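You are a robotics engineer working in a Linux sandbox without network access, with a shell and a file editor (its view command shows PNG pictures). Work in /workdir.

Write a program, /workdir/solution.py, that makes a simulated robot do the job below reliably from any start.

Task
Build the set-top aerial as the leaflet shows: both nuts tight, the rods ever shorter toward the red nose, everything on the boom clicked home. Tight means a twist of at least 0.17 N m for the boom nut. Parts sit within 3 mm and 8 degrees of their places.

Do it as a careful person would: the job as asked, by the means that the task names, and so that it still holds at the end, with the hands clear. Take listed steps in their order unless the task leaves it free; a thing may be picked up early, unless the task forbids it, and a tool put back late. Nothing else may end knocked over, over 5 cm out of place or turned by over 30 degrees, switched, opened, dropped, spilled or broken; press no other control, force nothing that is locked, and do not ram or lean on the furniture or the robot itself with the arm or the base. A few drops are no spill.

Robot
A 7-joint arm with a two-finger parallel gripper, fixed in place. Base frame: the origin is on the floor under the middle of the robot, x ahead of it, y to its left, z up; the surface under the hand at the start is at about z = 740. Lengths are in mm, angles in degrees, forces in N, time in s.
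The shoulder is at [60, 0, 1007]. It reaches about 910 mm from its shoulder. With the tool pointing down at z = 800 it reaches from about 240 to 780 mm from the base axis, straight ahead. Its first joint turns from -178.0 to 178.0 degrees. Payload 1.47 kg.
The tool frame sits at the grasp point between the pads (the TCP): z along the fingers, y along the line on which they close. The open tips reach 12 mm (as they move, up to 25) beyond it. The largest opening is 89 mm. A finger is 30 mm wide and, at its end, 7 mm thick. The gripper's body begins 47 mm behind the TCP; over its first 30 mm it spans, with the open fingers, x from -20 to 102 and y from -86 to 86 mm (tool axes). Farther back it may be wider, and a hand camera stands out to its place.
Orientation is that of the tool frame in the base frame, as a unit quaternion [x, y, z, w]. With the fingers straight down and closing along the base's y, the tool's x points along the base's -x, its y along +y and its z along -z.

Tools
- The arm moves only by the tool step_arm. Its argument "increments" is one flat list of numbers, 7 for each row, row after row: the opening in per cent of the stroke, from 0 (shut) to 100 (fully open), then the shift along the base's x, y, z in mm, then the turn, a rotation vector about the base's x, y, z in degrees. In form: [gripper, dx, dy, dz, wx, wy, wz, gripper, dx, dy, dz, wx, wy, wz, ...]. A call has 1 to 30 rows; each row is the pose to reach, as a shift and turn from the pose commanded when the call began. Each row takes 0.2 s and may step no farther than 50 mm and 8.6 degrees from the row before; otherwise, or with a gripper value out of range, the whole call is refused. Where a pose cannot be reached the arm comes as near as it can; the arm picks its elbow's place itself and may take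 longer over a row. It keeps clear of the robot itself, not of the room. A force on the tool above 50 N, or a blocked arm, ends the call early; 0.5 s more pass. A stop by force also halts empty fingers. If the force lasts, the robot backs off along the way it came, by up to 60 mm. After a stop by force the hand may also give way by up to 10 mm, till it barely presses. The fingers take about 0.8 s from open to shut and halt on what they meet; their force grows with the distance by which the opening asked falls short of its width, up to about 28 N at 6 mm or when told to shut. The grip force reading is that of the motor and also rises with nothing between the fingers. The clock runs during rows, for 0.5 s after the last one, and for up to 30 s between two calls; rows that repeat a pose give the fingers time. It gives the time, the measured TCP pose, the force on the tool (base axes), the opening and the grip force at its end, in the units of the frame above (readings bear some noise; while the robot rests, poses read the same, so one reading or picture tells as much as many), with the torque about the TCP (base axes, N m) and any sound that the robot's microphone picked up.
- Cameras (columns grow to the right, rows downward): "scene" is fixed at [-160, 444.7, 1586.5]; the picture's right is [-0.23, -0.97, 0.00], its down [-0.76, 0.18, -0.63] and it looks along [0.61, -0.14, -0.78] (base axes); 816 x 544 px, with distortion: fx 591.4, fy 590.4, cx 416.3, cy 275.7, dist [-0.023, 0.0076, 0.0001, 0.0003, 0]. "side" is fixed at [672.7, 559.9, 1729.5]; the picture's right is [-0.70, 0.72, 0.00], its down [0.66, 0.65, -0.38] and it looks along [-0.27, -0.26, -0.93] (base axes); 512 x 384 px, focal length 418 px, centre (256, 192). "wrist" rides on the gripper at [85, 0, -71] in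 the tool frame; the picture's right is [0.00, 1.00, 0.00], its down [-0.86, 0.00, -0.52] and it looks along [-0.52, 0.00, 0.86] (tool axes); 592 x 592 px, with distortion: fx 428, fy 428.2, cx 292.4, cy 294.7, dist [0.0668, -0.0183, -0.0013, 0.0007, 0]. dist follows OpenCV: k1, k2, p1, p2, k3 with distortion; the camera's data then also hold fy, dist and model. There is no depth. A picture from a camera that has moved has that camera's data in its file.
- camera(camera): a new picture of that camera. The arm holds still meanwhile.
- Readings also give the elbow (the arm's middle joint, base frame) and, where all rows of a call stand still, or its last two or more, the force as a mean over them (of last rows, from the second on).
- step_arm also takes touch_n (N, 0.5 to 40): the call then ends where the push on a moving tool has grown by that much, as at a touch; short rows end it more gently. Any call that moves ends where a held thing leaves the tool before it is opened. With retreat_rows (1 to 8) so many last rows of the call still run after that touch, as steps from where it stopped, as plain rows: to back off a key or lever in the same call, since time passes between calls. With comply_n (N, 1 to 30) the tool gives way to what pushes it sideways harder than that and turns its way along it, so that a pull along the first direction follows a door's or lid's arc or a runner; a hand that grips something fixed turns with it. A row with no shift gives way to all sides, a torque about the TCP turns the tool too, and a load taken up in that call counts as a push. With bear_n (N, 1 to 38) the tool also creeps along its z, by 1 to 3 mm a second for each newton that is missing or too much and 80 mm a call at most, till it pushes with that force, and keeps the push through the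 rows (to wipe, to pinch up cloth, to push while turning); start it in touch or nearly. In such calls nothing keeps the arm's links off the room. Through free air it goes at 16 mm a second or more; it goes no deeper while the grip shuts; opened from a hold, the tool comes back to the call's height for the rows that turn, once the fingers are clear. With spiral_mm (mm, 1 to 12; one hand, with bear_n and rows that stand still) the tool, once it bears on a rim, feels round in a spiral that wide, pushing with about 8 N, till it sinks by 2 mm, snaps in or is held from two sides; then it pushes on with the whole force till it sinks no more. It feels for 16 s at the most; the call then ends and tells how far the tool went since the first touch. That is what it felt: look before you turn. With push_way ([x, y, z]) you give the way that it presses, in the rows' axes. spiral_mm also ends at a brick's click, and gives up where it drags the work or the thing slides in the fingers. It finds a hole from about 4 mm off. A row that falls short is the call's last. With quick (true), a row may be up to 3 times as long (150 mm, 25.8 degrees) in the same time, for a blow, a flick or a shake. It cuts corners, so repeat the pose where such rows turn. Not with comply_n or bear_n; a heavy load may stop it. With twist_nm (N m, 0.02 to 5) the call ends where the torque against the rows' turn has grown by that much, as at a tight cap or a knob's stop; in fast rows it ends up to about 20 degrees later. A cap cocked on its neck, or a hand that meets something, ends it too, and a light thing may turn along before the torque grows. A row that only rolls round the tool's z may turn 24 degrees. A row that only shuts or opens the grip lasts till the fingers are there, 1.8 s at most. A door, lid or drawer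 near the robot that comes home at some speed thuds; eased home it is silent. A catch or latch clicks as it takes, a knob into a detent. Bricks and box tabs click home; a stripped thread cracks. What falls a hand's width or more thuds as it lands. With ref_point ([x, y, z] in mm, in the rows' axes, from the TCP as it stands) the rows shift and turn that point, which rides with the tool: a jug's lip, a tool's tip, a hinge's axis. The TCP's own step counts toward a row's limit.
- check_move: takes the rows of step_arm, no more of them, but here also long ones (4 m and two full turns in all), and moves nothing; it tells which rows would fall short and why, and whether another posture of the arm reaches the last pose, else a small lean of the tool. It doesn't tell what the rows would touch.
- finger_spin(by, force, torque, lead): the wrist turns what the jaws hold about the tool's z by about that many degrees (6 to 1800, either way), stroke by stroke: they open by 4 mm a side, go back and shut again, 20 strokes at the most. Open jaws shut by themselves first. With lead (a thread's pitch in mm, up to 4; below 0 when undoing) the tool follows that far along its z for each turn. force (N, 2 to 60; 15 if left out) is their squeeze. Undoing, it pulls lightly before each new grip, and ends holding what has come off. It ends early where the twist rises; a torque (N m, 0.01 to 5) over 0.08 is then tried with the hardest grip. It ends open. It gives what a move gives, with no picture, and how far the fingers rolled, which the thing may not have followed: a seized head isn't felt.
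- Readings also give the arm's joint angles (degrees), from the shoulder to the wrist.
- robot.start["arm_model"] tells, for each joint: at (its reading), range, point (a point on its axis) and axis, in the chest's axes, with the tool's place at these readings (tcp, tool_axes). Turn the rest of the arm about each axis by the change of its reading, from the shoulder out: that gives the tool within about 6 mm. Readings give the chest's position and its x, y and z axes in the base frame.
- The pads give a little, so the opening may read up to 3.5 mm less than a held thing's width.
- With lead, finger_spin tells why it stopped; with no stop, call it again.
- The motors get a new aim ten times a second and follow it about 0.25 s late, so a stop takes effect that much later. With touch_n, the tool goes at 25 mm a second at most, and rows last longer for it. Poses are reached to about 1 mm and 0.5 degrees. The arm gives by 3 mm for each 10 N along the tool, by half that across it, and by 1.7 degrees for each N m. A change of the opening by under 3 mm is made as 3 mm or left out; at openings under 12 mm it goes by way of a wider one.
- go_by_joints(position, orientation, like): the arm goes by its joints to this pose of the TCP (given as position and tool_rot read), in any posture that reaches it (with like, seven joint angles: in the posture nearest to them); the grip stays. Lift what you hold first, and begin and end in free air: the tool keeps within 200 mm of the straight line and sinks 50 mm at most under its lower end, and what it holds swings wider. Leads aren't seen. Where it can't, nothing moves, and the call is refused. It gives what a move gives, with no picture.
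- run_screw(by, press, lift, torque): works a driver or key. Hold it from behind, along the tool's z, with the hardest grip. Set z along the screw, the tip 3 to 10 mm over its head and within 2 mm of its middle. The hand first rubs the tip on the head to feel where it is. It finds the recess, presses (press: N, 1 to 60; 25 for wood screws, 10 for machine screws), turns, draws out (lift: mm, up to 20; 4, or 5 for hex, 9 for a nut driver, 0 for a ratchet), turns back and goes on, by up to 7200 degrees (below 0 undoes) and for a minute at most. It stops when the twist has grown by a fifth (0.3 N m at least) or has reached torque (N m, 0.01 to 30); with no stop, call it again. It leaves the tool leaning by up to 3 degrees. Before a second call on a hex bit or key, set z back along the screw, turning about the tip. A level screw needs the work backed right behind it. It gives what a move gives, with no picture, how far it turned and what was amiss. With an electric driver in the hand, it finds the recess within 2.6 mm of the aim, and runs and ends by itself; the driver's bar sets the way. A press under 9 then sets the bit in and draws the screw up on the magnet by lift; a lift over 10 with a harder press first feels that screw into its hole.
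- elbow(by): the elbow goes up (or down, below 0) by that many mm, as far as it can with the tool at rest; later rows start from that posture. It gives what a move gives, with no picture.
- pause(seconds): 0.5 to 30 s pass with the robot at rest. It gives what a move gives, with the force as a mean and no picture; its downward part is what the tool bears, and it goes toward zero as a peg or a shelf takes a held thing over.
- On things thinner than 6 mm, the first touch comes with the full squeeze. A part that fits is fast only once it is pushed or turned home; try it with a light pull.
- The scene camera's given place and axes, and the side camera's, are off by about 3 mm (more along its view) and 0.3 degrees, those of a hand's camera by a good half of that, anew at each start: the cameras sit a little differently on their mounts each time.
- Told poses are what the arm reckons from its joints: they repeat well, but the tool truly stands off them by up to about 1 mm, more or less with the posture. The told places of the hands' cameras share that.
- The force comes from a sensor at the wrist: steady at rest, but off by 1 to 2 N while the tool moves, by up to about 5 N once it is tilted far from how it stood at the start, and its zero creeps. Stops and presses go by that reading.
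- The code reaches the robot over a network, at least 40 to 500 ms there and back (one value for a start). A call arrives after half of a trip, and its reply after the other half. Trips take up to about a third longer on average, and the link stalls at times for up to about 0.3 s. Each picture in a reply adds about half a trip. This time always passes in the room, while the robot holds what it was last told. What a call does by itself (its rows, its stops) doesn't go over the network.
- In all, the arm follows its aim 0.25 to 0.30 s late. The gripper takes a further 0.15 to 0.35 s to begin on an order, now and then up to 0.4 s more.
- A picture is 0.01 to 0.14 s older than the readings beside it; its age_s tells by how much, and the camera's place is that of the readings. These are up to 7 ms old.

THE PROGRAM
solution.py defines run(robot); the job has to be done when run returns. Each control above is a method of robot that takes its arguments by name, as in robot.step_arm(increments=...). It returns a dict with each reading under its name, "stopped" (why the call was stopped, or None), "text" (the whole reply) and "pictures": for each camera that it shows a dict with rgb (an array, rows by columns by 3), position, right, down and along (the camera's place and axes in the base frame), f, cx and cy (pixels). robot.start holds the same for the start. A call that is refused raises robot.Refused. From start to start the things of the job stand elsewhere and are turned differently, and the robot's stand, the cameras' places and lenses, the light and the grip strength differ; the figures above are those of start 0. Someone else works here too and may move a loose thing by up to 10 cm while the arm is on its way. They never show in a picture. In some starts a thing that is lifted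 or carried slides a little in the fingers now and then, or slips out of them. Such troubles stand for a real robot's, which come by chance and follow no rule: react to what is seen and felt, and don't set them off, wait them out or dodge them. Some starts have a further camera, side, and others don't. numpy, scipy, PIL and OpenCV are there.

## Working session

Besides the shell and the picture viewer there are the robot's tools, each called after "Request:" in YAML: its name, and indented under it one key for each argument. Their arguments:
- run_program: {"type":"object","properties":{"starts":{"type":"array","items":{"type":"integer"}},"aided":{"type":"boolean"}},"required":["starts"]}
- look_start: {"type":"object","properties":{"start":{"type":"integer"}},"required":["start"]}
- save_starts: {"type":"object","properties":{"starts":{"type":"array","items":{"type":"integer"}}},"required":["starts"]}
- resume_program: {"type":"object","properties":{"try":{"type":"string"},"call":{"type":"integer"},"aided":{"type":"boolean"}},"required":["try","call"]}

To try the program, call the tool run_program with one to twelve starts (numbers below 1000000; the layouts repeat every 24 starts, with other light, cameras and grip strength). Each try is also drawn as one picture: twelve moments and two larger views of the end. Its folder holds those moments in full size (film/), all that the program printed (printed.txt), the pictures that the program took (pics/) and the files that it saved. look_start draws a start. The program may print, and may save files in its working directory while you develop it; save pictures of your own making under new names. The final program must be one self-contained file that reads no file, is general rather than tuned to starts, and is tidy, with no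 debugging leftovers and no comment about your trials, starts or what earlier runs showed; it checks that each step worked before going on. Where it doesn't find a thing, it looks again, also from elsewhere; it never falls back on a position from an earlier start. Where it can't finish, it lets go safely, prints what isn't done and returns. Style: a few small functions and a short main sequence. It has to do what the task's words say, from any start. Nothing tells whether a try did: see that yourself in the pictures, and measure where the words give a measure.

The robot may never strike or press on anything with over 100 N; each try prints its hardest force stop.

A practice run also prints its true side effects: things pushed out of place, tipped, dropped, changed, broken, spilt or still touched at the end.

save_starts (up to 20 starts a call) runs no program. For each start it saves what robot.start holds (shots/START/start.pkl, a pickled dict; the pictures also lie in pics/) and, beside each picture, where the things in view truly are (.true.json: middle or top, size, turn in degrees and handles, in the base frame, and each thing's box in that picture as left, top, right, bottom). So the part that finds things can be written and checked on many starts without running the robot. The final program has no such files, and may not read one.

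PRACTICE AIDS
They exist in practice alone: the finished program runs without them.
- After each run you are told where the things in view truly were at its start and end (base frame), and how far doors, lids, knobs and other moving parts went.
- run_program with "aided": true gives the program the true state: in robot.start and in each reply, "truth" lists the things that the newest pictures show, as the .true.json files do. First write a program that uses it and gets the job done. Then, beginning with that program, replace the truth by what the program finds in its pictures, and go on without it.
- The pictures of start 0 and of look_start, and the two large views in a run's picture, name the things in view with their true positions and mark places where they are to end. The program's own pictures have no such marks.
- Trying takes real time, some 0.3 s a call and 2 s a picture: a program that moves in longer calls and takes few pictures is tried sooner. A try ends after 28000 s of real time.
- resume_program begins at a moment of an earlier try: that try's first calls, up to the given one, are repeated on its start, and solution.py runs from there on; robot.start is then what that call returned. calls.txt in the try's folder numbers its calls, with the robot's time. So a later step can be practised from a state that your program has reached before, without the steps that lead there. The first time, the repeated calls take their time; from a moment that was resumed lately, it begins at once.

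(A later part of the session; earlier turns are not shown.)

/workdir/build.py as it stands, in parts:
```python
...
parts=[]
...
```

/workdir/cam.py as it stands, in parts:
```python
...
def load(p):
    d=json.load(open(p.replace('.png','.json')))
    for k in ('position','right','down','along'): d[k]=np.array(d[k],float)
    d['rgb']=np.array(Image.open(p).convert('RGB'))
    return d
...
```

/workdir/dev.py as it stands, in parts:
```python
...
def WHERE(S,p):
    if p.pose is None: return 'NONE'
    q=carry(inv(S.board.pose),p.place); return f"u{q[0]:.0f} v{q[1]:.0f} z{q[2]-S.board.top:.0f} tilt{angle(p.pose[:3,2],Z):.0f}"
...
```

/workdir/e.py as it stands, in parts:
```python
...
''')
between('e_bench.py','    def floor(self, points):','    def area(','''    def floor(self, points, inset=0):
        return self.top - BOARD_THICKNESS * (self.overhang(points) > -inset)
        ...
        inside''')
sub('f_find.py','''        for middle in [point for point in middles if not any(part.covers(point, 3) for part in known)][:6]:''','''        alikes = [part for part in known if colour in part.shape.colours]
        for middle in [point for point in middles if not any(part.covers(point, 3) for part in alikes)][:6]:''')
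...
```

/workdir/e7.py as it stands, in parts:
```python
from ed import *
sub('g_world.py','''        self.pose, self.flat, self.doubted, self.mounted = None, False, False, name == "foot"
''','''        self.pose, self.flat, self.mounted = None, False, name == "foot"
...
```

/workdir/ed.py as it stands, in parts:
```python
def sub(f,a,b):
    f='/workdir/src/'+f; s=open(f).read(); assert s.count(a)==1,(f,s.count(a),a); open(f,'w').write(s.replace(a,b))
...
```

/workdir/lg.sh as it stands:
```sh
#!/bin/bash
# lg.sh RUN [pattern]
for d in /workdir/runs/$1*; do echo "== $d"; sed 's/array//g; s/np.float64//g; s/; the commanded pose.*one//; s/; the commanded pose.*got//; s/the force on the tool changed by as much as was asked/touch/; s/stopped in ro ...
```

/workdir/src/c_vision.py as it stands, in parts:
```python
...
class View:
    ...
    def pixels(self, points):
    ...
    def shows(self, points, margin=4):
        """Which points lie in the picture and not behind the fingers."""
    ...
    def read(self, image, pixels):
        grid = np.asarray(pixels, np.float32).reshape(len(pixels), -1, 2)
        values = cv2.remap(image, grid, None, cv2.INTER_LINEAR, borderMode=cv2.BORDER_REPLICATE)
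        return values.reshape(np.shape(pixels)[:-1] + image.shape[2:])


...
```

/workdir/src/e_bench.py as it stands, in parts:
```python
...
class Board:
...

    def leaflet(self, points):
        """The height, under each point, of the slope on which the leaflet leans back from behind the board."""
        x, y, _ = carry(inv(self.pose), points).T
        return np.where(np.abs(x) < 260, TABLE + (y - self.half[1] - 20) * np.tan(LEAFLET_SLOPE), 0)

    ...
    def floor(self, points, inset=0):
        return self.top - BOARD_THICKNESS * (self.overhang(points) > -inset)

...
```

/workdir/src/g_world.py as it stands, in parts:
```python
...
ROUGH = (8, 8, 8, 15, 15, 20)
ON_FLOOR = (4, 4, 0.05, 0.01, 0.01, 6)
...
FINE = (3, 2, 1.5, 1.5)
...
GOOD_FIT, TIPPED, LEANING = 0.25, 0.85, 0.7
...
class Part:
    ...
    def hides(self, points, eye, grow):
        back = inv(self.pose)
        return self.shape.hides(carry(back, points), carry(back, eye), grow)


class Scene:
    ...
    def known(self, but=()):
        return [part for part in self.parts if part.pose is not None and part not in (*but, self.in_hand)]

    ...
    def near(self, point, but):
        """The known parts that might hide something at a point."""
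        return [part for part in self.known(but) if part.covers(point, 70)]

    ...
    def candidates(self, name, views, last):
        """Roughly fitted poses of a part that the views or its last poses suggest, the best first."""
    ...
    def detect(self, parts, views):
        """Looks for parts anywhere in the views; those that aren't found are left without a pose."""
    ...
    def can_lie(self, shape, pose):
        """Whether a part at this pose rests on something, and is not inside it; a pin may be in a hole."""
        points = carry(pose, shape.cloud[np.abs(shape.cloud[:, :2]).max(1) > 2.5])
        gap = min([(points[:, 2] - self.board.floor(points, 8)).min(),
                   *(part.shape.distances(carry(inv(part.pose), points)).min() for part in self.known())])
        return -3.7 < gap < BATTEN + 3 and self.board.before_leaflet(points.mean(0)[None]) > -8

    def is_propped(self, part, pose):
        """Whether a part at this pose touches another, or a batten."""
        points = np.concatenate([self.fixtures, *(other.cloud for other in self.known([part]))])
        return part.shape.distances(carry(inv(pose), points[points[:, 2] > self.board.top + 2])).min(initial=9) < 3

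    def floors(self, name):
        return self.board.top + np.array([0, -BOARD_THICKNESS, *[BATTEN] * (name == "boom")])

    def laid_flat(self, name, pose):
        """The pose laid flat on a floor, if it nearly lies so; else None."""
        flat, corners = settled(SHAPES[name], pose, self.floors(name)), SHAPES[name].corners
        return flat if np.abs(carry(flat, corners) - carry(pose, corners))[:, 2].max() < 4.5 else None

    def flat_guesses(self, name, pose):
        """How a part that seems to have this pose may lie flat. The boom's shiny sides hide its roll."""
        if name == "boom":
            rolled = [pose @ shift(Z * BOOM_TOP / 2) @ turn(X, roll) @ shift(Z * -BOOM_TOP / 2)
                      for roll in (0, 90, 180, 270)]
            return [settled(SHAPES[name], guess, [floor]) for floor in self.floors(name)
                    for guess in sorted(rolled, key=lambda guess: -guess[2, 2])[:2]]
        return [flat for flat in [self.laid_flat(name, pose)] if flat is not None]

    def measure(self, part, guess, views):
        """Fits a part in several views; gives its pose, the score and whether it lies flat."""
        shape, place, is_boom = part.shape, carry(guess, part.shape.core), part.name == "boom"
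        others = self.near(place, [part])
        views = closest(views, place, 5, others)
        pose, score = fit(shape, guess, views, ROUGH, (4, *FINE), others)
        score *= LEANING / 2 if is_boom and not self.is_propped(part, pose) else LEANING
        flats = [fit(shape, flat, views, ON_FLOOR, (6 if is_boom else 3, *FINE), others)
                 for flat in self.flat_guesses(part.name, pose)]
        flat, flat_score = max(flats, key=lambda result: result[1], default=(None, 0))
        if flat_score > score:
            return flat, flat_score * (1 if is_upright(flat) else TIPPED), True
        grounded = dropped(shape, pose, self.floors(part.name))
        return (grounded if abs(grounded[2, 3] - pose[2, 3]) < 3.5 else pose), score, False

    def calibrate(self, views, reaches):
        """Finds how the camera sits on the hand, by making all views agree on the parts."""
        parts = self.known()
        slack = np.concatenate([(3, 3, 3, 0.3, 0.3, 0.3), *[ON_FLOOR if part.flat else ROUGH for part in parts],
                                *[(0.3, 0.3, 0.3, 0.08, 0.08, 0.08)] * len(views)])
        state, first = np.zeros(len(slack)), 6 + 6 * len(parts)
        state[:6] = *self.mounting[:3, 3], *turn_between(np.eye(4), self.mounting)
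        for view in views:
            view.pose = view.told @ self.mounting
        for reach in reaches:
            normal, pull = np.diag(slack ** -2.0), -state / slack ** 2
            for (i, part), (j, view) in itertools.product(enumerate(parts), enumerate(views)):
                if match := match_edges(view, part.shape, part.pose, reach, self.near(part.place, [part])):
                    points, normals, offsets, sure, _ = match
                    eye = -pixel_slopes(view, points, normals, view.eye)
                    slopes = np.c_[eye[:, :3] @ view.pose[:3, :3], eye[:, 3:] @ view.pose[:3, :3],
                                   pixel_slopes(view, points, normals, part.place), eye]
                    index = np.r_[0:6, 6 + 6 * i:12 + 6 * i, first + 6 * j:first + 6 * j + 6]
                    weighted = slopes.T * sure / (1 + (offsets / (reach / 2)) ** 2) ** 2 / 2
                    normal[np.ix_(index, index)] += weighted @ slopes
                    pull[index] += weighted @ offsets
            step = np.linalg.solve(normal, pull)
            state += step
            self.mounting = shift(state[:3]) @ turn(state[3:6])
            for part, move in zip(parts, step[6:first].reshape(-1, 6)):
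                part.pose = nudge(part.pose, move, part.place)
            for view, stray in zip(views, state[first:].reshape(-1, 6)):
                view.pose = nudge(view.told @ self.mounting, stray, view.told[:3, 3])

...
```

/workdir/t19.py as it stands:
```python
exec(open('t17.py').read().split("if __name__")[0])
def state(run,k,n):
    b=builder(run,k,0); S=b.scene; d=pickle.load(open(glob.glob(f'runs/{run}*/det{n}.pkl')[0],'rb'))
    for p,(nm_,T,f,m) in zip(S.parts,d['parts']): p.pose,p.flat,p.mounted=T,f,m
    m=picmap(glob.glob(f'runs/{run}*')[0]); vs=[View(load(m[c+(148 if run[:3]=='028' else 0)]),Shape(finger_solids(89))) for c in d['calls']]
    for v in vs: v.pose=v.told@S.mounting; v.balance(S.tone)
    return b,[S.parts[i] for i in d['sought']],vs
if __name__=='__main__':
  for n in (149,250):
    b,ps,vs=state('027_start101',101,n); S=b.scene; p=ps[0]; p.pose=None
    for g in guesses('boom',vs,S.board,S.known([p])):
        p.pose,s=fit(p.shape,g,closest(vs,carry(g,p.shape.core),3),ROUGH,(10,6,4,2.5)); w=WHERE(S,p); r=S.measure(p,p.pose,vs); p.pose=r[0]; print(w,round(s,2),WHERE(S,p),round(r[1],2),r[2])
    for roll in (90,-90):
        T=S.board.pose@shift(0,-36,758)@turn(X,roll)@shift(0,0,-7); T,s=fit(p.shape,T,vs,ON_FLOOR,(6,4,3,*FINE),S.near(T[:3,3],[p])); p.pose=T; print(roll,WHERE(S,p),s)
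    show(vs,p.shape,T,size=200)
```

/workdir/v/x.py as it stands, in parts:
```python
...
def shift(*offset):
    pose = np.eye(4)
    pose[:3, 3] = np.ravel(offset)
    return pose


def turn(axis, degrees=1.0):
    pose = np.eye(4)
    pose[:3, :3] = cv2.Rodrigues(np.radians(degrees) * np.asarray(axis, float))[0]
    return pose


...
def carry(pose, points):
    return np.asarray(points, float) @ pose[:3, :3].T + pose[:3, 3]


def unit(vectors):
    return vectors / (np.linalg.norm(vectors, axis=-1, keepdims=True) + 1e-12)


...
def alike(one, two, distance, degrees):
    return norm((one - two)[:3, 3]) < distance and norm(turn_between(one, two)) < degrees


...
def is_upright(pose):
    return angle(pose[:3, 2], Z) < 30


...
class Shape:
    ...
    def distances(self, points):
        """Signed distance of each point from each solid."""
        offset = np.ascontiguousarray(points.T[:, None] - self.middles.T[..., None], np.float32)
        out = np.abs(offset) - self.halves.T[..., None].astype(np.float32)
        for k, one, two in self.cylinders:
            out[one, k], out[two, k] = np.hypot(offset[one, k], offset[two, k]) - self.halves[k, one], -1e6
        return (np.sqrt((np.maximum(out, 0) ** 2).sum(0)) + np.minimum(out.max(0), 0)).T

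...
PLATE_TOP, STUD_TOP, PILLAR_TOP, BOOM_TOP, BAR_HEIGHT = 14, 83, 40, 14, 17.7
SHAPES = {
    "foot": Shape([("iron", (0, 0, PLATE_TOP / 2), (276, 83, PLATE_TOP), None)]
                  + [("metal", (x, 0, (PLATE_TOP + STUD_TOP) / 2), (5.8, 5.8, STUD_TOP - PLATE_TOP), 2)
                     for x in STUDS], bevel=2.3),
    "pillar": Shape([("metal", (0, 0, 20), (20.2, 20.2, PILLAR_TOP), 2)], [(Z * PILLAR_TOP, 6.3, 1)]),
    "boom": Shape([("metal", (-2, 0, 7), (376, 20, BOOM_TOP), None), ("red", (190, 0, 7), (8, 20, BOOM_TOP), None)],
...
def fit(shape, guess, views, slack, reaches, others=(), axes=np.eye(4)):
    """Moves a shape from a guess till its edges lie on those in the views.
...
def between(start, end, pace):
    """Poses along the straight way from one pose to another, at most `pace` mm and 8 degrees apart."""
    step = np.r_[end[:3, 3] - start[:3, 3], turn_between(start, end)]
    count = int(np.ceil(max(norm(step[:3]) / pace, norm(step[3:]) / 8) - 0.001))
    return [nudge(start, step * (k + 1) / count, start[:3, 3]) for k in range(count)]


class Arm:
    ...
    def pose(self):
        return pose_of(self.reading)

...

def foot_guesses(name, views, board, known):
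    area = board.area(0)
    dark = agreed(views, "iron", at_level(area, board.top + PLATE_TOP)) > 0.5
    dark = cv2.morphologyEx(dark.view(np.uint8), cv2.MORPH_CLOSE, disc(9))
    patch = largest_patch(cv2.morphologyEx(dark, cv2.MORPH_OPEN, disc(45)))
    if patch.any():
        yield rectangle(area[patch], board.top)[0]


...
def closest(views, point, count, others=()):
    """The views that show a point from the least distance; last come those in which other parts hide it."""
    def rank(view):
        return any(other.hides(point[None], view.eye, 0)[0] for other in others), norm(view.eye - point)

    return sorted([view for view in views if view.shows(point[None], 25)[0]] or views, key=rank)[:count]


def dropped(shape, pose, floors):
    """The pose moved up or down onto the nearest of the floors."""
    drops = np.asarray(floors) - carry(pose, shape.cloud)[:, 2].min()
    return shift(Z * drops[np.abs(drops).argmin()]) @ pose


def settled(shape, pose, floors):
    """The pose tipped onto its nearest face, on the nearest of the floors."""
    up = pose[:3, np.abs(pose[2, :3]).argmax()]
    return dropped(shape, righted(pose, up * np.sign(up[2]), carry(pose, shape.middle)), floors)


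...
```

```bash
cd /workdir; ./lg.sh 040 "SETBACK|no way|DROP|rearrange|Trace|detect boom|shove|GAVE|done boom|set down|Error" 130
```

```text
== /workdir/runs/040_start123
[51|22] detect boom 0.88 True u-0 v-122 z15 tilt0
[250|109] DROP boom [1. 26.] 135
[254|109] SETBACK boom the hand was stopped on its way left the tool
[287|123] detect boom 0.47 False u-2 v29 z64 tilt102
[287|123] no way box u-159 v58 z12 tilt90
[287|123] no way boom u-2 v29 z64 tilt102
[287|123] shove boom u-2 v29 z64 tilt102 lean 0 0 [4. 4. 0.]
[318|128] shoved row 3: touch
[341|140] detect boom 0.45 False u-1 v27 z61 tilt0
[359|150] done boom 0
== /workdir/runs/040_start125
[54|26] detect boom 0.81 True u-2 v-122 z15 tilt0
[244|107] DROP boom [1. 25.] 134
[248|107] SETBACK boom the hand was stopped on its way left the tool
[283|123] detect boom 0.48 False u-1 v27 z61 tilt1
[300|133] done boom 0
== /workdir/runs/040_start126
[51|22] detect boom 0.78 True u-2 v-122 z15 tilt0
[200|87] DROP boom [-1. -122.] 72
[205|87] SETBACK boom the hand was stopped on its way left the tool
[233|102] detect boom 0.69 True u-3 v-122 z15 tilt0
[254|113] DROP boom [-1. -122.] 72
[258|113] SETBACK boom the hand was stopped on its way left the tool
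[286|128] detect boom 0.73 True u-2 v-122 z15 tilt0
[307|139] DROP boom [0. -22.] 104
[312|139] SETBACK boom the hand was stopped on its way left the tool
[346|155] detect boom 0.47 False u0 v-51 z39 tilt5
[346|155] rearrange nut u193 v-33 z8 tilt0 > 0 lean 0 0 ((25.0), (38.0)) [11. 3. 27.] [190. 99. 748.]
[384|171] set down nut [-0.2 0.5 0.2] row 4: touch
[401|179] SETBACK boom the boom is not where it should be None
[426|188] detect boom 0.42 False u5 v-47 z39 tilt7
[461|208] done boom 0
== /workdir/runs/040_start127
[53|24] detect boom 0.77 True u-5 v-121 z15 tilt0
[225|99] DROP boom [-2. 28.] 135
[229|99] SETBACK boom the hand was stopped on its way left the tool
[254|112] detect boom 0.5 False u-4 v28 z61 tilt0
[272|123] done boom 0
== /workdir/runs/040_start128
[62|24] detect boom 0.66 True u-2 v-121 z15 tilt0
[236|89] rearrange nut u166 v46 z8 tilt0 > 0 lean 0 0 ((25.0), (38.0)) [-0. 0. 27.] [178. -21. 748.]
[266|102] set down nut [0.8 0.6 -0.3] row 4: touch
[291|118] DROP boom [-1. 27.] 135
[296|118] SETBACK boom the hand was stopped on its way left the tool
[326|131] detect boom 0.49 False u-2 v27 z61 tilt0
[345|141] done boom 0
== /workdir/runs/040_start130
[51|24] detect boom 0.76 True u-3 v-122 z15 tilt0
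[253|109] DROP boom [-2. -122.] 73
[257|109] SETBACK boom the hand was stopped on its way left the tool
[285|124] detect boom 0.57 True u-3 v-123 z15 tilt0
[310|135] DROP boom [-2. -123.] 72
[314|135] SETBACK boom the hand was stopped on its way left the tool
[343|150] detect boom 0.57 True u-4 v-123 z15 tilt0
[367|161] DROP boom [-1. -23.] 99
[372|161] SETBACK boom the hand was stopped on its way left the tool
[406|177] detect boom 0.45 True u-4 v-47 z10 tilt90
[406|177] rearrange nut u174 v18 z8 tilt0 > 0 lean 0 0 ((25.0), (38.0)) [-0. 0. 27.] [130. 111. 748.]
[441|192] set down nut [-0.1 0.4 0. ] row 4: touch
[444|194] rearrange boom u-4 v-47 z10 tilt90 > 43 lean 0 47 ((14.0), (21.0)) [-2. 31. 7.] [2. -116. 763.]
[464|203] SETBACK boom the fingers missed it None
[490|212] detect boom 0.43 True u-2 v-47 z10 tilt90
[490|212] rearrange boom u-2 v-47 z10 tilt90 > 43 lean 0 47 ((14.0), (21.0)) [-2. -31. 7.] [-1. -116. 763.]
[510|220] SETBACK boom the fingers missed it None
[531|230] detect boom 0.52 True u-3 v-48 z7 tilt0
[565|250] done boom 0
```

```bash
cd /workdir; ./lg.sh 040_start130 "gripped boom|sight boom" 130 | tail -8; cat > t27.py <<'EOF'
exec(open('t19.py').read().split("if __name__=='__main__':\n  for n")[0])
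def holes(shape,pose,views,others=()):
    mid=np.array([h[0] for h in shape.holes]); way=np.array([h[2] for h in shape.holes]); out=[]
    for v in views:
        pts=carry(pose,mid); keep=v.shows(pts)&((unit(v.eye-pts)@pose[:3,2])*way>0.3)
        for o in others: keep&=~o.hides(pts,v.eye,1)
        if keep.any():
            l=[np.log(v.read(v.rgb,v.pixels(pts[keep]+pose[:3,0]*d)).mean(-1)+2) for d in (0,9,-9)]
            out+=list(np.minimum(l[1],l[2])-l[0])
    return np.array(out)
if __name__=='__main__':
  for f in sorted(glob.glob('runs/040*/det*.pkl')+glob.glob('runs/039_start12[03]/det*.pkl')+glob.glob('runs/027_start101/det*.pkl')):
    run=f.split('/')[1]; n=int(f.split('det')[1][:-4]); d=pickle.load(open(f,'rb'))
    if 1 not in d['sought']: continue
    b,ps,vs=state(run,int(run.split('start')[1]),n); S=b.scene; p=S.parts[1]; last=p.pose; p.pose=None; print(run,n)
    if last is None: continue
    c=S.candidates('boom',vs,[last])[0]; oth=S.near(c[:3,3],[p]); V=closest(vs,c[:3,3],5,oth)
    for roll in (0,90):
        g=c@shift(Z*7)@turn(X,roll)@shift(Z*-7); T,s=fit(p.shape,g,V,ROUGH,(6,4,*FINE),oth); h=holes(p.shape,T,V,oth); p.pose=T
        print('    free',WHERE(S,p),round(s,2),len(h),len(h) and ((h>.25).mean().round(2),np.median(h).round(2))); p.pose=None
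    fl=[fit(p.shape,g,V,ON_FLOOR,(6,*FINE),oth) for g in S.flat_guesses('boom',c)]
    for T,s in sorted(fl,key=lambda r:-r[1])[:2]:
        h=holes(p.shape,T,V,oth); p.pose=T; print('    flat',WHERE(S,p),round(s,2),len(h),len(h) and ((h>.25).mean().round(2),np.median(h).round(2))); p.pose=None
EOF
OPENBLAS_NUM_THREADS=1 python3 t27.py 2>&1 | sed 's/np.float[0-9]*//g' | awk '/^0/{printf "\n%s:",$0; next}{gsub(/  +/," "); gsub(/[()]/,""); printf " |%s",$0}'
```

```text
[364|156] gripped boom 20.1 20 [-0.1 -0.6 -0.1]
[455|198] sight boom 0.43 [1.4 1.59 0. ] [0. 0. 0.05]
[461|201] gripped boom 0.0 14.0 [0.3 -0.1 0. ]
[501|215] sight boom 0.42 [2.19 0.66 0. ] [-0. -0. -0.1]
[507|218] gripped boom 0.0 14.0 [0.5 -0.5 -0.3]
[543|234] sight boom 0.81 [0.65 0.27 -0. ] [0. 0. -0.07]
[548|237] gripped boom 20.1 20 [0.1 -0.1 -0.1]
[565|250] sight boom 0.89 [-0.05 -0.23 1.09] [-0.02 -0.13 0.07]

027_start101 123: | free u76 v-122 z17 tilt95 0.66 10 0.1, -0.02 | free u75 v-121 z19 tilt167 0.47 32 0.0, -0.01 | flat u77 v-123 z15 tilt0 0.52 32 0.0, -0.01 | flat u77 v-118 z10 tilt90 0.48 25 0.0, -0.01
027_start101 149: | free u-2 v-36 z10 tilt99 0.75 10 0.9, 0.58 | free u-1 v-39 z7 tilt167 0.43 31 0.0, -0.01 | flat u-2 v-37 z10 tilt90 0.57 10 0.8, 0.6 | flat u-3 v-33 z15 tilt0 0.39 31 0.0, -0.01
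027_start101 250: | free u3 v-35 z12 tilt108 0.61 12 0.92, 0.49 | free u3 v-37 z10 tilt160 0.4 36 0.0, -0.01 | flat u3 v-38 z10 tilt90 0.5 25 0.44, -0.04 | flat u1 v-33 z18 tilt90 0.36 28 0.25, -0.0
027_start101 274: | free u3 v-35 z12 tilt112 0.63 12 0.92, 0.39 | free u3 v-37 z10 tilt160 0.39 36 0.0, -0.01 | flat u3 v-37 z10 tilt90 0.54 24 0.5, 0.3 | flat u4 v-38 z7 tilt0 0.39 36 0.0, -0.01
027_start101 283: | free u3 v-35 z12 tilt110 0.61 12 0.83, 0.51 | free u4 v-37 z10 tilt160 0.4 36 0.0, -0.01 | flat u2 v-37 z10 tilt90 0.51 25 0.44, 0.18 | flat u4 v-38 z7 tilt0 0.38 36 0.0, -0.01
027_start101 292: | free u2 v-35 z12 tilt111 0.58 12 0.92, 0.48 | free u3 v-37 z10 tilt160 0.4 36 0.0, -0.01 | flat u2 v-37 z10 tilt90 0.52 24 0.5, 0.26 | flat u4 v-38 z7 tilt0 0.37 36 0.0, -0.01
027_start101 303: | free u2 v-35 z12 tilt110 0.62 12 0.92, 0.47 | free u3 v-38 z10 tilt154 0.44 36 0.0, -0.01 | flat u3 v-37 z10 tilt90 0.55 25 0.48, 0.16 | flat u4 v-38 z7 tilt0 0.38 36 0.0, -0.01
027_start101 312: | free u2 v-35 z13 tilt110 0.61 12 0.75, 0.4 | free u3 v-37 z10 tilt160 0.39 36 0.0, -0.01 | flat u2 v-37 z10 tilt90 0.52 25 0.48, 0.25 | flat u4 v-38 z7 tilt0 0.36 36 0.0, -0.01
027_start101 321: | free u2 v-35 z13 tilt111 0.61 12 0.83, 0.39 | free u3 v-37 z10 tilt160 0.39 36 0.0, -0.01 | flat u3 v-37 z10 tilt90 0.53 25 0.44, -0.01 | flat u4 v-38 z7 tilt0 0.37 36 0.0, -0.01
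027_start101 332: | free u2 v-35 z13 tilt110 0.6 12 0.92, 0.44 | free u3 v-37 z10 tilt159 0.39 36 0.0, -0.01 | flat u3 v-37 z10 tilt90 0.51 25 0.48, 0.21 | flat u1 v-38 z7 tilt0 0.35 36 0.0, -0.01
027_start101 343: | free u3 v-34 z13 tilt112 0.61 12 0.67, 0.32 | free u4 v-37 z10 tilt160 0.39 36 0.0, -0.01 | flat u3 v-38 z10 tilt90 0.44 24 0.5, 0.14 | flat u2 v-33 z18 tilt90 0.37 28 0.25, -0.01
027_start101 354: | free u2 v-35 z13 tilt111 0.61 12 1.0, 0.47 | free u3 v-37 z10 tilt160 0.39 36 0.0, -0.0 | flat u2 v-38 z10 tilt90 0.51 24 0.5, 0.24 | flat u4 v-38 z7 tilt0 0.35 36 0.0, -0.01
027_start101 365: | free u2 v-35 z13 tilt111 0.61 12 0.83, 0.41 | free u4 v-37 z10 tilt160 0.4 36 0.0, -0.01 | flat u2 v-37 z10 tilt90 0.5 25 0.48, 0.11 | flat u4 v-38 z7 tilt0 0.37 36 0.0, -0.01
027_start101 374: | free u2 v-35 z13 tilt112 0.6 12 0.5, 0.3 | free u3 v-37 z10 tilt160 0.4 36 0.0, -0.01 | flat u2 v-37 z10 tilt90 0.5 25 0.44, -0.02 | flat u1 v-33 z18 tilt90 0.36 27 0.22, -0.01
027_start101 383: | free u2 v-35 z12 tilt110 0.63 12 0.83, 0.4 | free u3 v-37 z10 tilt160 0.4 36 0.0, -0.01 | flat u3 v-37 z10 tilt90 0.53 24 0.5, 0.2 | flat u4 v-38 z7 tilt0 0.37 36 0.0, -0.01
027_start101 392: | free u2 v-35 z13 tilt111 0.61 12 0.83, 0.44 | free u4 v-37 z10 tilt160 0.4 36 0.0, -0.01 | flat u3 v-37 z10 tilt90 0.51 25 0.48, 0.13 | flat u4 v-38 z7 tilt0 0.37 36 0.0, -0.01
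027_start101 401: | free u2 v-35 z13 tilt111 0.63 12 0.83, 0.41 | free u3 v-37 z10 tilt160 0.4 36 0.0, -0.01 | flat u2 v-37 z10 tilt90 0.53 25 0.48, 0.16 | flat u4 v-38 z7 tilt0 0.37 36 0.0, -0.01
039_start120 153: | free u3 v-141 z15 tilt1 0.75 36 1.0, 1.96 | free u1 v-142 z18 tilt74 0.52 24 0.0, -0.01 | flat u3 v-141 z15 tilt0 0.74 36 1.0, 1.96 | flat u4 v-140 z18 tilt90 0.52 24 0.0, -0.02
039_start120 177: | free u2 v-140 z15 tilt1 0.75 36 1.0, 1.92 | free u1 v-141 z18 tilt73 0.52 24 0.0, -0.01 | flat u2 v-140 z15 tilt0 0.74 36 1.0, 1.92 | flat u3 v-140 z18 tilt90 0.44 27 0.0, -0.01
039_start123 123: | free u-2 v-9 z21 tilt14 0.56 34 1.0, 2.6 | free u-2 v-12 z20 tilt103 0.53 12 0.0, -0.04 | flat u-0 v-9 z15 tilt0 0.43 34 0.38, -0.01 | flat u-2 v-9 z18 tilt90 0.39 12 0.0, 0.0
039_start123 165: | free u-1 v-33 z12 tilt106 0.63 12 1.0, 0.69 | free u0 v-35 z10 tilt161 0.42 36 0.0, -0.01 | flat u-1 v-35 z10 tilt90 0.48 12 0.92, 0.67 | flat u-2 v-35 z7 tilt0 0.34 36 0.0, -0.01
039_start123 192: | free u-184 v-142 z15 tilt90 0.63 25 0.48, 0.06 | free u-184 v-142 z15 tilt21 0.47 36 0.0, -0.02 | flat u-183 v-143 z18 tilt90 0.38 22 0.18, -0.08 | flat u-183 v-140 z10 tilt90 0.35 23 0.04, -0.05
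039_start123 216: | free u-27 v-141 z10 tilt88 0.69 19 0.26, -0.05 | free u-27 v-140 z10 tilt161 0.32 36 0.0, -0.02 | flat u-26 v-141 z10 tilt90 0.64 21 0.33, -0.13 | flat u-30 v-143 z15 tilt0 0.33 36 0.0, -0.02
039_start123 243: | free u-181 v-143 z16 tilt72 0.61 12 1.0, 1.37 | free u-181 v-145 z13 tilt161 0.44 36 0.0, -0.01 | flat u-182 v-142 z-1 tilt0 0.25 36 0.03, -0.02 | flat u-182 v-140 z2 tilt90 0.2 22 0.09, -0.03
040_start123 123: | free u-2 v29 z64 tilt102 0.67 12 0.0, -0.02 | free u-1 v27 z61 tilt179 0.6 30 1.0, 2.04 | flat u-2 v28 z18 tilt90 0.12 28 0.0, -0.06 | flat u-3 v28 z15 tilt0 0.11 30 0.0, -0.08
040_start123 140: | free u-1 v27 z61 tilt0 0.64 30 1.0, 2.12 | free u-2 v29 z64 tilt93 0.56 12 0.0, -0.03 | flat u-0 v28 z10 tilt90 0.12 4 0.25, -0.15 | flat u-0 v29 z18 tilt90 0.04 12 0.0, -0.13
040_start125 123: | free u-1 v27 z61 tilt1 0.69 30 1.0, 1.77 | free u-2 v26 z62 tilt65 0.56 24 0.0, 0.0 | flat u-1 v28 z18 tilt90 0.2 16 0.0, -0.06 | flat u-3 v25 z10 tilt90 0.1 4 0.0, -0.17
040_start126 102: | free u-3 v-122 z15 tilt1 0.7 36 1.0, 1.83 | free u-1 v-121 z18 tilt92 0.5 21 0.0, -0.01 | flat u-3 v-122 z15 tilt0 0.69 36 1.0, 1.83 | flat u-2 v-121 z18 tilt90 0.44 26 0.0, -0.01
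040_start126 128: | free u-2 v-122 z15 tilt1 0.71 36 1.0, 1.84 | free u-1 v-121 z18 tilt91 0.49 21 0.0, -0.02 | flat u-2 v-122 z15 tilt0 0.73 36 1.0, 1.84 | flat u-2 v-121 z18 tilt90 0.45 26 0.0, -0.02
040_start126 155: | free u0 v-51 z39 tilt5 0.67 35 1.0, 1.71 | free u-1 v-50 z41 tilt85 0.51 26 0.0, -0.01 | flat u1 v-49 z18 tilt90 0.12 15 0.0, -0.02 | flat u2 v-50 z10 tilt90 0.1 11 0.0, -0.02
040_start126 188: | free u4 v-44 z35 tilt93 0.58 18 0.0, -0.0 | free u5 v-48 z38 tilt173 0.69 36 1.0, 1.64 | flat u4 v-42 z15 tilt0 0.19 33 0.18, -0.02 | flat u5 v-45 z7 tilt0 0.14 32 0.09, -0.03
040_start127 112: | free u-4 v28 z61 tilt0 0.7 28 1.0, 1.72 | free u-5 v27 z64 tilt69 0.55 23 0.0, -0.0 | flat u-4 v28 z10 tilt90 0.16 6 0.0, -0.24 | flat u-4 v28 z7 tilt0 0.06 12 0.0, -0.21
040_start128 131: | free u-2 v27 z61 tilt0 0.7 27 1.0, 1.8 | free u-3 v28 z63 tilt90 0.47 21 0.0, -0.01 | flat u-2 v29 z10 tilt90 0.03 7 0.0, -0.17 | flat u-2 v26 z2 tilt90 0.03 4 0.0, -0.03
040_start130 124: | free u-3 v-123 z15 tilt0 0.59 36 1.0, 2.08 | free u-1 v-122 z19 tilt92 0.49 20 0.0, -0.01 | flat u-3 v-123 z15 tilt0 0.57 36 1.0, 2.08 | flat u-3 v-122 z18 tilt90 0.39 26 0.0, -0.01
040_start130 150: | free u-4 v-123 z15 tilt1 0.63 36 1.0, 2.05 | free u-2 v-122 z18 tilt93 0.51 19 0.0, -0.0 | flat u-4 v-123 z15 tilt0 0.57 36 1.0, 2.1 | flat u-3 v-122 z18 tilt90 0.42 26 0.0, -0.01
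040_start130 177: | free u-3 v-46 z7 tilt17 0.58 36 1.0, 1.96 | free u-4 v-47 z10 tilt86 0.59 20 0.0, -0.02 | flat u-4 v-47 z10 tilt90 0.53 12 0.0, -0.03 | flat u-4 v-49 z18 tilt90 0.49 12 0.67, 0.3
040_start130 212: | free u-1 v-47 z11 tilt92 0.53 19 0.0, -0.01 | free u-3 v-46 z8 tilt162 0.48 36 0.97, 1.68 | flat u-1 v-47 z10 tilt90 0.5 25 0.0, -0.01 | flat u-3 v-48 z7 tilt0 0.48 36 1.0, 1.95
040_start130 230: | free u-1 v-47 z11 tilt89 0.53 19 0.0, -0.02 | free u-3 v-47 z7 tilt4 0.45 36 1.0, 1.96 | flat u-3 v-48 z7 tilt0 0.52 36 1.0, 1.97 | flat u-1 v-47 z10 tilt90 0.51 25 0.0, -0.01
```

```bash
cd /workdir && cat > e8.py <<'EOF'
from ed import *
between('g_world.py','    def flat_guesses(self, name, pose):','    def calibrate(self, views, reaches):','''    def flat_guesses(self, name, pose):
        """How a part that seems to have this pose may lie flat."""
        if name == "boom":
            return [settled(SHAPES[name], guess, [floor]) for floor in self.floors(name) for guess in boom_rolls(pose)]
        return [flat for flat in [self.laid_flat(name, pose)] if flat is not None]

    def measure(self, part, guess, views):
        """Fits a part in several views; gives its pose, the score and whether it lies flat."""
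        shape, place, is_boom = part.shape, carry(guess, part.shape.core), part.name == "boom"
        others = self.near(place, [part])
        views = closest(views, place, 5, others)

        def best(starts, slack):
            fits = [fit(shape, start, views, slack, (6, 4, *FINE)[not is_boom:], others) for start in starts]
            return max(((pose, score * (0.5 + holes_seen(pose, views) if is_boom and is_upright(pose) else 1))
                        for pose, score in fits), key=lambda result: result[1], default=(None, 0))

        pose, score = best(boom_rolls(guess) if is_boom else [guess], ROUGH)
        score *= LEANING / 2 if is_boom and not self.is_propped(part, pose) else LEANING
        flat, flat_score = best(self.flat_guesses(part.name, pose), ON_FLOOR)
        if flat_score > score:
            return flat, flat_score * (1 if is_upright(flat) else TIPPED), True
        grounded = dropped(shape, pose, self.floors(part.name))
        return (grounded if abs(grounded[2, 3] - pose[2, 3]) < 3.5 else pose), score, False

''')
sub('f_find.py','''def foot_guesses(''','''def boom_rolls(pose):
    """The boom at this pose, upright and on its side; its shiny faces make the two look alike."""
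    rolled = [pose @ shift(Z * BOOM_TOP / 2) @ turn(X, roll) @ shift(Z * -BOOM_TOP / 2) for roll in (0, 90, 180, 270)]
    return sorted(rolled, key=lambda guess: -guess[2, 2])[:2]


def holes_seen(pose, views):
    """The share of an upright boom's holes that show as dark spots where they should."""
    holes = carry(pose, [middle for middle, _, way in SHAPES["boom"].holes if way > 0])
    dark = []
    for view in views:
        if len(shown := holes[view.shows(holes)]):
            hole, *beside = (view.read(view.rgb, view.pixels(shown + x * pose[:3, 0])).mean(1) for x in (0, 9, -9))
            dark += list(hole < 0.7 * np.minimum(*beside))
    return np.mean(dark or 0.5)


def foot_guesses(''')
EOF
python3 e8.py; cat > t28.py <<'EOF'
exec(open('t19.py').read().split("if __name__=='__main__':\n  for n")[0])
for f in sorted(glob.glob('runs/040*/det*.pkl')+glob.glob('runs/039_start12[03]/det*.pkl')+glob.glob('runs/027_start101/det[12]*.pkl')):
    run=f.split('/')[1]; n=int(f.split('det')[1][:-4]); d=pickle.load(open(f,'rb'))
    if 1 not in d['sought']: continue
    b,ps,vs=state(run,int(run.split('start')[1]),n); print(run,n,end=' '); b.scene.detect([b.scene.parts[1]],vs)
EOF
OPENBLAS_NUM_THREADS=1 python3 t28.py; python3 build.py v/x.py
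```

```text
027_start101 123 detect boom 0.98 True u-2 v-123 z15 tilt0
027_start101 149 detect boom 0.48 True u-2 v-37 z10 tilt90
027_start101 250 detect boom 0.43 True u3 v-38 z10 tilt90
027_start101 274 detect boom 0.46 True u3 v-37 z10 tilt90
027_start101 283 detect boom 0.44 True u2 v-37 z10 tilt90
027_start101 292 detect boom 0.45 True u2 v-37 z10 tilt90
039_start120 153 detect boom 1.11 True u3 v-141 z15 tilt0
039_start120 177 detect boom 1.1 True u2 v-140 z15 tilt0
039_start123 123 detect boom 0.66 False u-2 v-11 z21 tilt1
039_start123 165 detect boom 0.41 True u-1 v-35 z10 tilt90
039_start123 192 detect boom 0.44 False u-184 v-142 z15 tilt90
039_start123 216 detect boom 0.55 True u-26 v-141 z10 tilt90
039_start123 243 detect boom 0 False NONE
040_start123 123 detect boom 0.58 False u-1 v27 z61 tilt1
040_start123 140 detect boom 0.63 False u-1 v27 z61 tilt0
040_start125 123 detect boom 0.67 False u-1 v27 z61 tilt1
040_start126 102 detect boom 1.04 True u-3 v-122 z15 tilt0
040_start126 128 detect boom 1.09 True u-2 v-122 z15 tilt0
040_start126 155 detect boom 0.7 False u0 v-51 z39 tilt5
040_start126 188 detect boom 0.73 False u5 v-48 z39 tilt7
040_start127 112 detect boom 0.68 False u-4 v28 z61 tilt0
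040_start128 131 detect boom 0.68 False u-2 v27 z61 tilt0
040_start130 124 detect boom 0.85 True u-3 v-123 z15 tilt0
040_start130 150 detect boom 0.86 True u-4 v-123 z15 tilt0
040_start130 177 detect boom 0.72 True u-3 v-48 z7 tilt0
040_start130 212 detect boom 0.72 True u-3 v-48 z7 tilt0
040_start130 230 detect boom 0.78 True u-3 v-48 z7 tilt0
long match_edges 40
2082 lines; 0 over 120
```

```bash
cd /workdir && cat > t25.py <<'EOF'
exec(open('t19.py').read().split("if __name__=='__main__':\n  for n")[0])
b,ps,vs=state('039_start123',123,243); S=b.scene; p=ps[0]; last=p.pose; p.pose=None
for c in [last]+S.candidates('boom',vs,[last])[:3]:
    T,s,f=S.measure(p,c,vs); pts=carry(T,p.shape.cloud); g=pts[:,2]-S.board.floor(pts,8); p.pose=T; print(WHERE(S,p),s,f,g.min(),carry(inv(S.board.pose),pts[g.argmin()]),T[2,0]); p.pose=None;print(S.can_lie(p.shape,T))
EOF
OPENBLAS_NUM_THREADS=1 python3 t25.py
```

```text
u-181 v-144 z15 tilt80 0.40542579232448445 False -6.513564832303814 [-344.39114348 -248.04513862  733.39552683] -0.09288161290849668
False
u-181 v-143 z16 tilt72 0.4271007519007918 False -5.432666534608302 [-345.6758537  -245.7018971   734.47642513] -0.09005304218908405
False
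u-181 v-143 z16 tilt72 0.427347509892459 False -5.434525228568759 [-345.68374539 -245.7011831   734.47456643] -0.0900717315879381
False
u-181 v-143 z16 tilt72 0.42665428305563224 False -5.437513808528365 [-345.68274101 -245.70152827  734.47157785] -0.09006610346476637
False
```

```bash
cd /workdir && cat > e8.py <<'EOF'
from ed import *
sub('g_world.py','''        gap = min([(points[:, 2] - self.board.floor(points, 8)).min(),
                   *(part.shape.distances(carry(inv(part.pose), points)).min() for part in self.known())])
''','''        heights = points[:, 2] - self.board.floor(points, 8)
        gap = min([np.where(self.board.past_table(points), np.abs(heights), heights).min(),
                   *(part.shape.distances(carry(inv(part.pose), points)).min() for part in self.known())])
''')
sub('e_bench.py','''    def leaflet(self, points):''','''    def past_table(self, points):
        """Which points lie beyond the table's edge, close in front of the board."""
        return carry(inv(self.pose), points)[:, 1] < -self.half[1] - 25

    def leaflet(self, points):''')
EOF
python3 e8.py; export OPENBLAS_NUM_THREADS=1; python3 t25.py | tail -2; bash tpall.sh | cut -c1-200
```

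```text
u-181 v-143 z16 tilt72 0.42665428305563224 False -5.437513808528365 [-345.68274101 -245.70152827  734.47157785] -0.09006610346476637
True
0 16s BOOM | box 90>8 L15>67 @[-53 -81] | 240 L30>30 @[-2 -81] | 180* 90>15 L20>55 @[233 -81]
1 29s BOOM | nut L15>15 @[-50 -81] | box 100>0 L30>70 @[-50 -105] | 240 L30>30 @[-2 -81] | reflector* L10>10 @[-206 -105] | 180 L30>30 @[226 -45] | 160* 90>15 L20>55 @[-306 -107]
2 28s reflector* L10>10 @[166 -81] | BOOM | 240 L30>30 @[-2 -81] | reflector:c8 | 220:c8 | 200:c8 | 180 L30>30 @[202 -69] | 160:c15 | 140:c8
3 30s BOOM | box 90>90 L0>0 @[-75 -81] | lid L0>0 @[58 -81] | box 90>0 L30>60 @[-50 -81] | 240 L30>30 @[-2 -81] | 220* 175>102 L20>53 @[245 -129] | 220* 90>8 L30>52 @[285 -103] | 180 L30>30 @[226 -45]
4 30s BOOM | nut L15>15 @[-50 -81] | box 101>101 L0>0 @[-74 -105] | box 90>0 L30>60 @[-50 -105] | 240 L30>30 @[-2 -81] | reflector* L10>10 @[-206 -105] | 180 L30>30 @[226 -45]
5 26s BOOM | box 90>90 L0>0 @[-75 -81] | box 90>0 L30>60 @[-50 -81] | reflector* L10>10 @[-50 -81] | 240* 90>90 L15>15 @[-11 -66] | 240* 90>15 L20>55 @[171 -57] | 180 L30>30 @[226 -45] | 160* 71>0 L20
6 14s BOOM | 240 L30>30 @[-2 -81] | 180* 90>8 L33>54 @[202 -103]
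7 11s BOOM | box 77>0 L15>62 @[-50 -105] | 240* 90>15 L20>55 @[32 -109] | 180 L15>15 @[226 -45]
8 35s nut L0>0 @[178 -33] | BOOM | boom:c2 | box 90>8 L15>67 @[-77 -71] | 240 L30>30 @[-2 -81] | 180 L15>15 @[226 -45] | 160* 114>114 L45>45 @[-302 -89] | 160* 90>15 L20>55 @[194 -67]
9 20s nut L0>0 @[166 -57] | BOOM | box 90>0 L30>60 @[-50 -81] | 240 L30>30 @[-2 -81] | 180 L15>15 @[226 -45] | 160:c8
10 26s nut L0>0 @[166 -57] | BOOM | box 100>100 L0>0 @[-14 -105] | box 90>0 L30>60 @[10 -105] | 240 L30>30 @[-2 -81] | 180 L15>15 @[226 -45] | 160* 90>15 L20>55 @[-318 -119] | 140 90>90 L0>0 @[-263 -4
11 18s box 90>0 L30>60 @[-290 -141] | BOOM | 240 L30>30 @[-2 -81] | 180 L30>30 @[226 -45] | 160* 90>15 L20>55 @[-307 -105]
12 26s BOOM | nut L15>15 @[166 -57] | 240 L30>30 @[-302 -105] | 220 115>115 L25>25 @[284 -97] | 220* 90>8 L30>52 @[296 -104] | 200* 90>8 L30>52 @[287 -107] | 180 L15>15 @[226 -45] | 160* 90>15 L41>52 
13 17s BOOM | box 90>90 L0>0 @[-63 -105] | box 90>0 L30>60 @[-50 -105] | 240 L30>30 @[-2 -81] | 180 L15>15 @[226 -45]
14 17s BOOM | boom:c2 | box 90>0 L45>45 @[-50 -81] | 240 L30>30 @[-2 -81] | 220* 90>8 L30>52 @[204 -106] | 180* 90>15 L20>55 @[218 -47]
15 19s BOOM | 240 L30>30 @[-2 -81] | 200* 90>90 L0>0 @[58 -99] | 200* 90>15 L20>55 @[288 -109] | 180 L15>15 @[214 -45] | 160* 90>15 L20>55 @[-302 58] | 140* 90>15 L20>55 @[-270 -59]
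16 15s BOOM | 240 L15>15 @[-2 -81] | 220* 90>15 L20>55 @[298 -110] | 180 L30>30 @[226 -45]
17 23s BOOM | boom:c2 | nut L15>15 @[70 -81] | box 90>8 L0>82 @[-329 -131] | 240 L30>30 @[-2 -81] | reflector* L10>10 @[-206 -105] | 180 L30>30 @[226 -45]
18 21s BOOM | box 109>109 L0>0 @[35 -105] | box 90>0 L30>60 @[58 -105] | 240 L30>30 @[-290 -105] | 200 90>90 L0>0 @[-290 -123] | 200* 90>8 L33>54 @[-327 -131] | 180 L15>15 @[226 -45]
19 32s nut L0>0 @[166 -57] | BOOM | nut L15>15 @[166 -57] | 240 L30>30 @[-2 -81] | reflector* L10>10 @[-206 -105] | 220* 90>15 L41>52 @[262 -124] | 180 L30>30 @[226 -45] | 160* 90>15 L20>55 @[-306 -10
20 18s nut L0>0 @[166 -57] | BOOM | box 102>0 L30>72 @[-74 -69] | 240 L30>30 @[-2 -81] | 180 L15>15 @[226 -45]
21 20s BOOM | nut L45>45 @[166 -57] | 240 L30>30 @[-2 -81] | 180 L30>30 @[226 -45] | 160* 90>15 L20>55 @[-307 -105]
22 20s BOOM | box 101>101 L0>0 @[-74 -93] | box 90>0 L30>60 @[-50 -93] | 240 L15>15 @[-2 -81] | 180* 90>15 L20>55 @[209 -45] | 160 90>90 L0>0 @[-320 -105] | 160* 90>15 L20>55 @[-307 -105]
23 13s BOOM | 240 L15>15 @[-2 -81] | 180 L30>30 @[226 -45]
```

```bash
cd /workdir && ls && wc -l src/*.py && cat build.py && cat dev.py && cat lg.sh
```

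```text
__pycache__
build.py
calib_dims.py
calib_foot.py
cam.py
col.py
col2.py
dev.py
e.py
e1.py
e2.py
e3.py
e4.py
e5.py
e6.py
e7.py
e8.py
ed.py
ex.py
exp.py
h.py
lg.sh
mb.py
mc.py
mcd.py
mont.py
off.py
ov.py
pics
pm.py
prof.py
res.py
runs
shots
solution.py
src
start0
stress.py
t1.py
t10.py
t11.py
t12.py
t13.py
t14.py
t15.py
t16.py
t17.py
t18.py
t19.py
t2.py
t20.py
t21.py
t22.py
t23.py
t24.py
t25.py
t26.py
t27.py
t28.py
t3.py
t4.py
t5.py
t6.py
t7.py
t8.py
t9.py
tab.py
tab.txt
tb.py
td.py
tk.py
tp.py
tpall.sh
v
   222 src/a_geometry.py
    76 src/b_parts.py
   195 src/c_vision.py
   197 src/d_arm.py
   121 src/e_bench.py
   143 src/f_find.py
   396 src/g_world.py
   337 src/h_plan.py
   159 src/i_handle.py
   268 src/j_build.py
  2114 total
import glob,re,ast,sys
parts=[]
for f in sorted(glob.glob('/workdir/src/[a-y]_*.py')):
    parts.append('\n'.join(l for l in open(f).read().split('\n') if not re.match(r'\s*(NOTE|HOOK)\(',l)).strip('\n'))
text='\n\n\n'.join(parts)+'\n'
tree=ast.parse(text)
assert not re.search('NOTE|HOOK|WHERE',text)
open(sys.argv[1] if len(sys.argv)>1 else '/workdir/solution.py','w').write(text)
# unused things
words=re.findall(r'[A-Za-z_]\w*',text)
import collections; c=collections.Counter(words)
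for n in ast.walk(tree):
    if isinstance(n,(ast.FunctionDef,ast.ClassDef)) and c[n.name]<2 and not n.name.startswith('__') and n.name!='run': print('unused',n.name)
    if isinstance(n,ast.FunctionDef):
        st={x.id for x in ast.walk(n) if isinstance(x,ast.Name) and isinstance(x.ctx,ast.Store)}
        ld={x.id for x in ast.walk(n) if isinstance(x,ast.Name) and isinstance(x.ctx,ast.Load)}
        for v in st-ld-{'_'}: print('unused local',n.name,v)
        if n.end_lineno-n.lineno>32: print('long',n.name,n.end_lineno-n.lineno)
    if isinstance(n,ast.Name) and isinstance(n.ctx,ast.Store) and n.id.isupper() and c[n.id]<2: print('unused const',n.id)
print(len(text.split('\n')),'lines;',sum(len(l)>120 for l in text.split('\n')),'over 120')
import glob,os,sys,time,json
for _f in sorted(glob.glob('/workdir/src/[a-y]_*.py')): exec(compile(open(_f).read(),_f,'exec'))
_log=open('log.txt','w')
def log(*a):
    print(*a,file=_log,flush=True)
def say(arm,tag):
    r=arm.reading
    t=[l for l in r['text'].split('\n') if not l.startswith(('chest','elbow','joint','tool_rot','position','clock','force:','wrist_t','finger_'))]
    log(tag,r['position'],'F',r['force'],'T',r['wrist_torque'],'gap',r['finger_gap'],r['finger_force'],' | '.join(t),[k for k in r if k not in ('stopped','text','clock','position','tool_rot','force','wrist_torque','finger_gap','finger_force','joint angles','elbow','chest position','chest axes','pictures','truth')])
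import pickle
_B=[None]; _T=time.time()
def NOTE(*a):
    b=_B[0]
    log(f"[{b.arm.reading['clock'] if b else 0:.0f}|{_N[0]}]",*a)
_N=[0]; VERB=[0]
def _count(robot):
    class R:
        start=robot.start; Refused=robot.Refused
        def __getattr__(s,k):
            f=getattr(robot,k)
            def g(**kw):
                _N[0]+=1; r=f(**kw)
                if r.get('heard') or VERB[0]: log(f"  <{_N[0]} {k}>",r.get('heard',''),r.get('position'),r.get('mean force',r.get('force')),r.get('wrist_torque'),r.get('finger_gap'),r.get('stopped') or '')
                return r
            return g
    return R()
def WHERE(S,p):
    if p.pose is None: return 'NONE'
    q=carry(inv(S.board.pose),p.place); return f"u{q[0]:.0f} v{q[1]:.0f} z{q[2]-S.board.top:.0f} tilt{angle(p.pose[:3,2],Z):.0f}"
def HOOK(b):
    _B[0]=b; S=b.scene
    if S.board is None: return
    log('he',S.mounting[:3,3].round(2),turn_between(np.eye(4),S.mounting).round(2),'top',S.board.top,S.board.half,len(S.fixtures))
    pickle.dump(dict(parts=[(p.name,p.pose,p.flat) for p in S.parts],board=S.board.__dict__,fixtures=S.fixtures,mounting=S.mounting,tone=S.tone),open('scene.pkl','wb'))
_detect=Scene.detect
def _det(S,parts,views):
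    state=[(p.name,p.pose,p.flat,p.mounted) for p in S.parts]; _detect(S,parts,views)
    if len(parts)<6 and len(views)<7:
        pickle.dump(dict(parts=state,sought=[S.parts.index(p) for p in parts],calls=[getattr(v,'call',0) for v in views]),open(f'det{_N[0]}.pkl','wb'))
Scene.detect=_det
_pic=Arm.picture
def _picture(a):
    v=_pic(a); v.call=_N[0]; return v
Arm.picture=_picture
_run=run
def run(robot):
    try: _run(_count(robot))
    except Exception:
        import traceback; log(traceback.format_exc())
    log('real',time.time()-_T)
#!/bin/bash
# lg.sh RUN [pattern]
for d in /workdir/runs/$1*; do echo "== $d"; sed 's/array//g; s/np.float64//g; s/; the commanded pose.*one//; s/; the commanded pose.*got//; s/the force on the tool changed by as much as was asked/touch/; s/stopped in row/row/; s/  */ /g; s/\[ /[/g' $d/log.txt | grep -E "${2:-.}" | cut -c1-${3:-200}; done
```

```bash
cd /workdir && python3 build.py && cp solution.py v/sol_b.py && cp -r src v/src_041 && grep -n "#" solution.py | head -120
```

```text
long match_edges 40
2087 lines; 0 over 120
28:# ---------------------------------------------------------------- poses
93:# ---------------------------------------------------------------- shapes
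223:# ---------------------------------------------------------------- the kit and the hand
224:# A part's frame has its origin at the middle of its underside, z up and y along its rod or long
225:# side; the boom's and the foot's x points toward the nose.
299:# ---------------------------------------------------------------- pictures
414:# ---------------------------------------------------------------- fitting shapes to pictures
494:# ---------------------------------------------------------------- the arm
691:# ---------------------------------------------------------------- the work table
811:# ---------------------------------------------------------------- where parts may be
954:# ---------------------------------------------------------------- what is known of the scene
1342:# ---------------------------------------------------------------- grips and places
1681:# ---------------------------------------------------------------- taking and moving parts
1832:# ---------------------------------------------------------------- building
```

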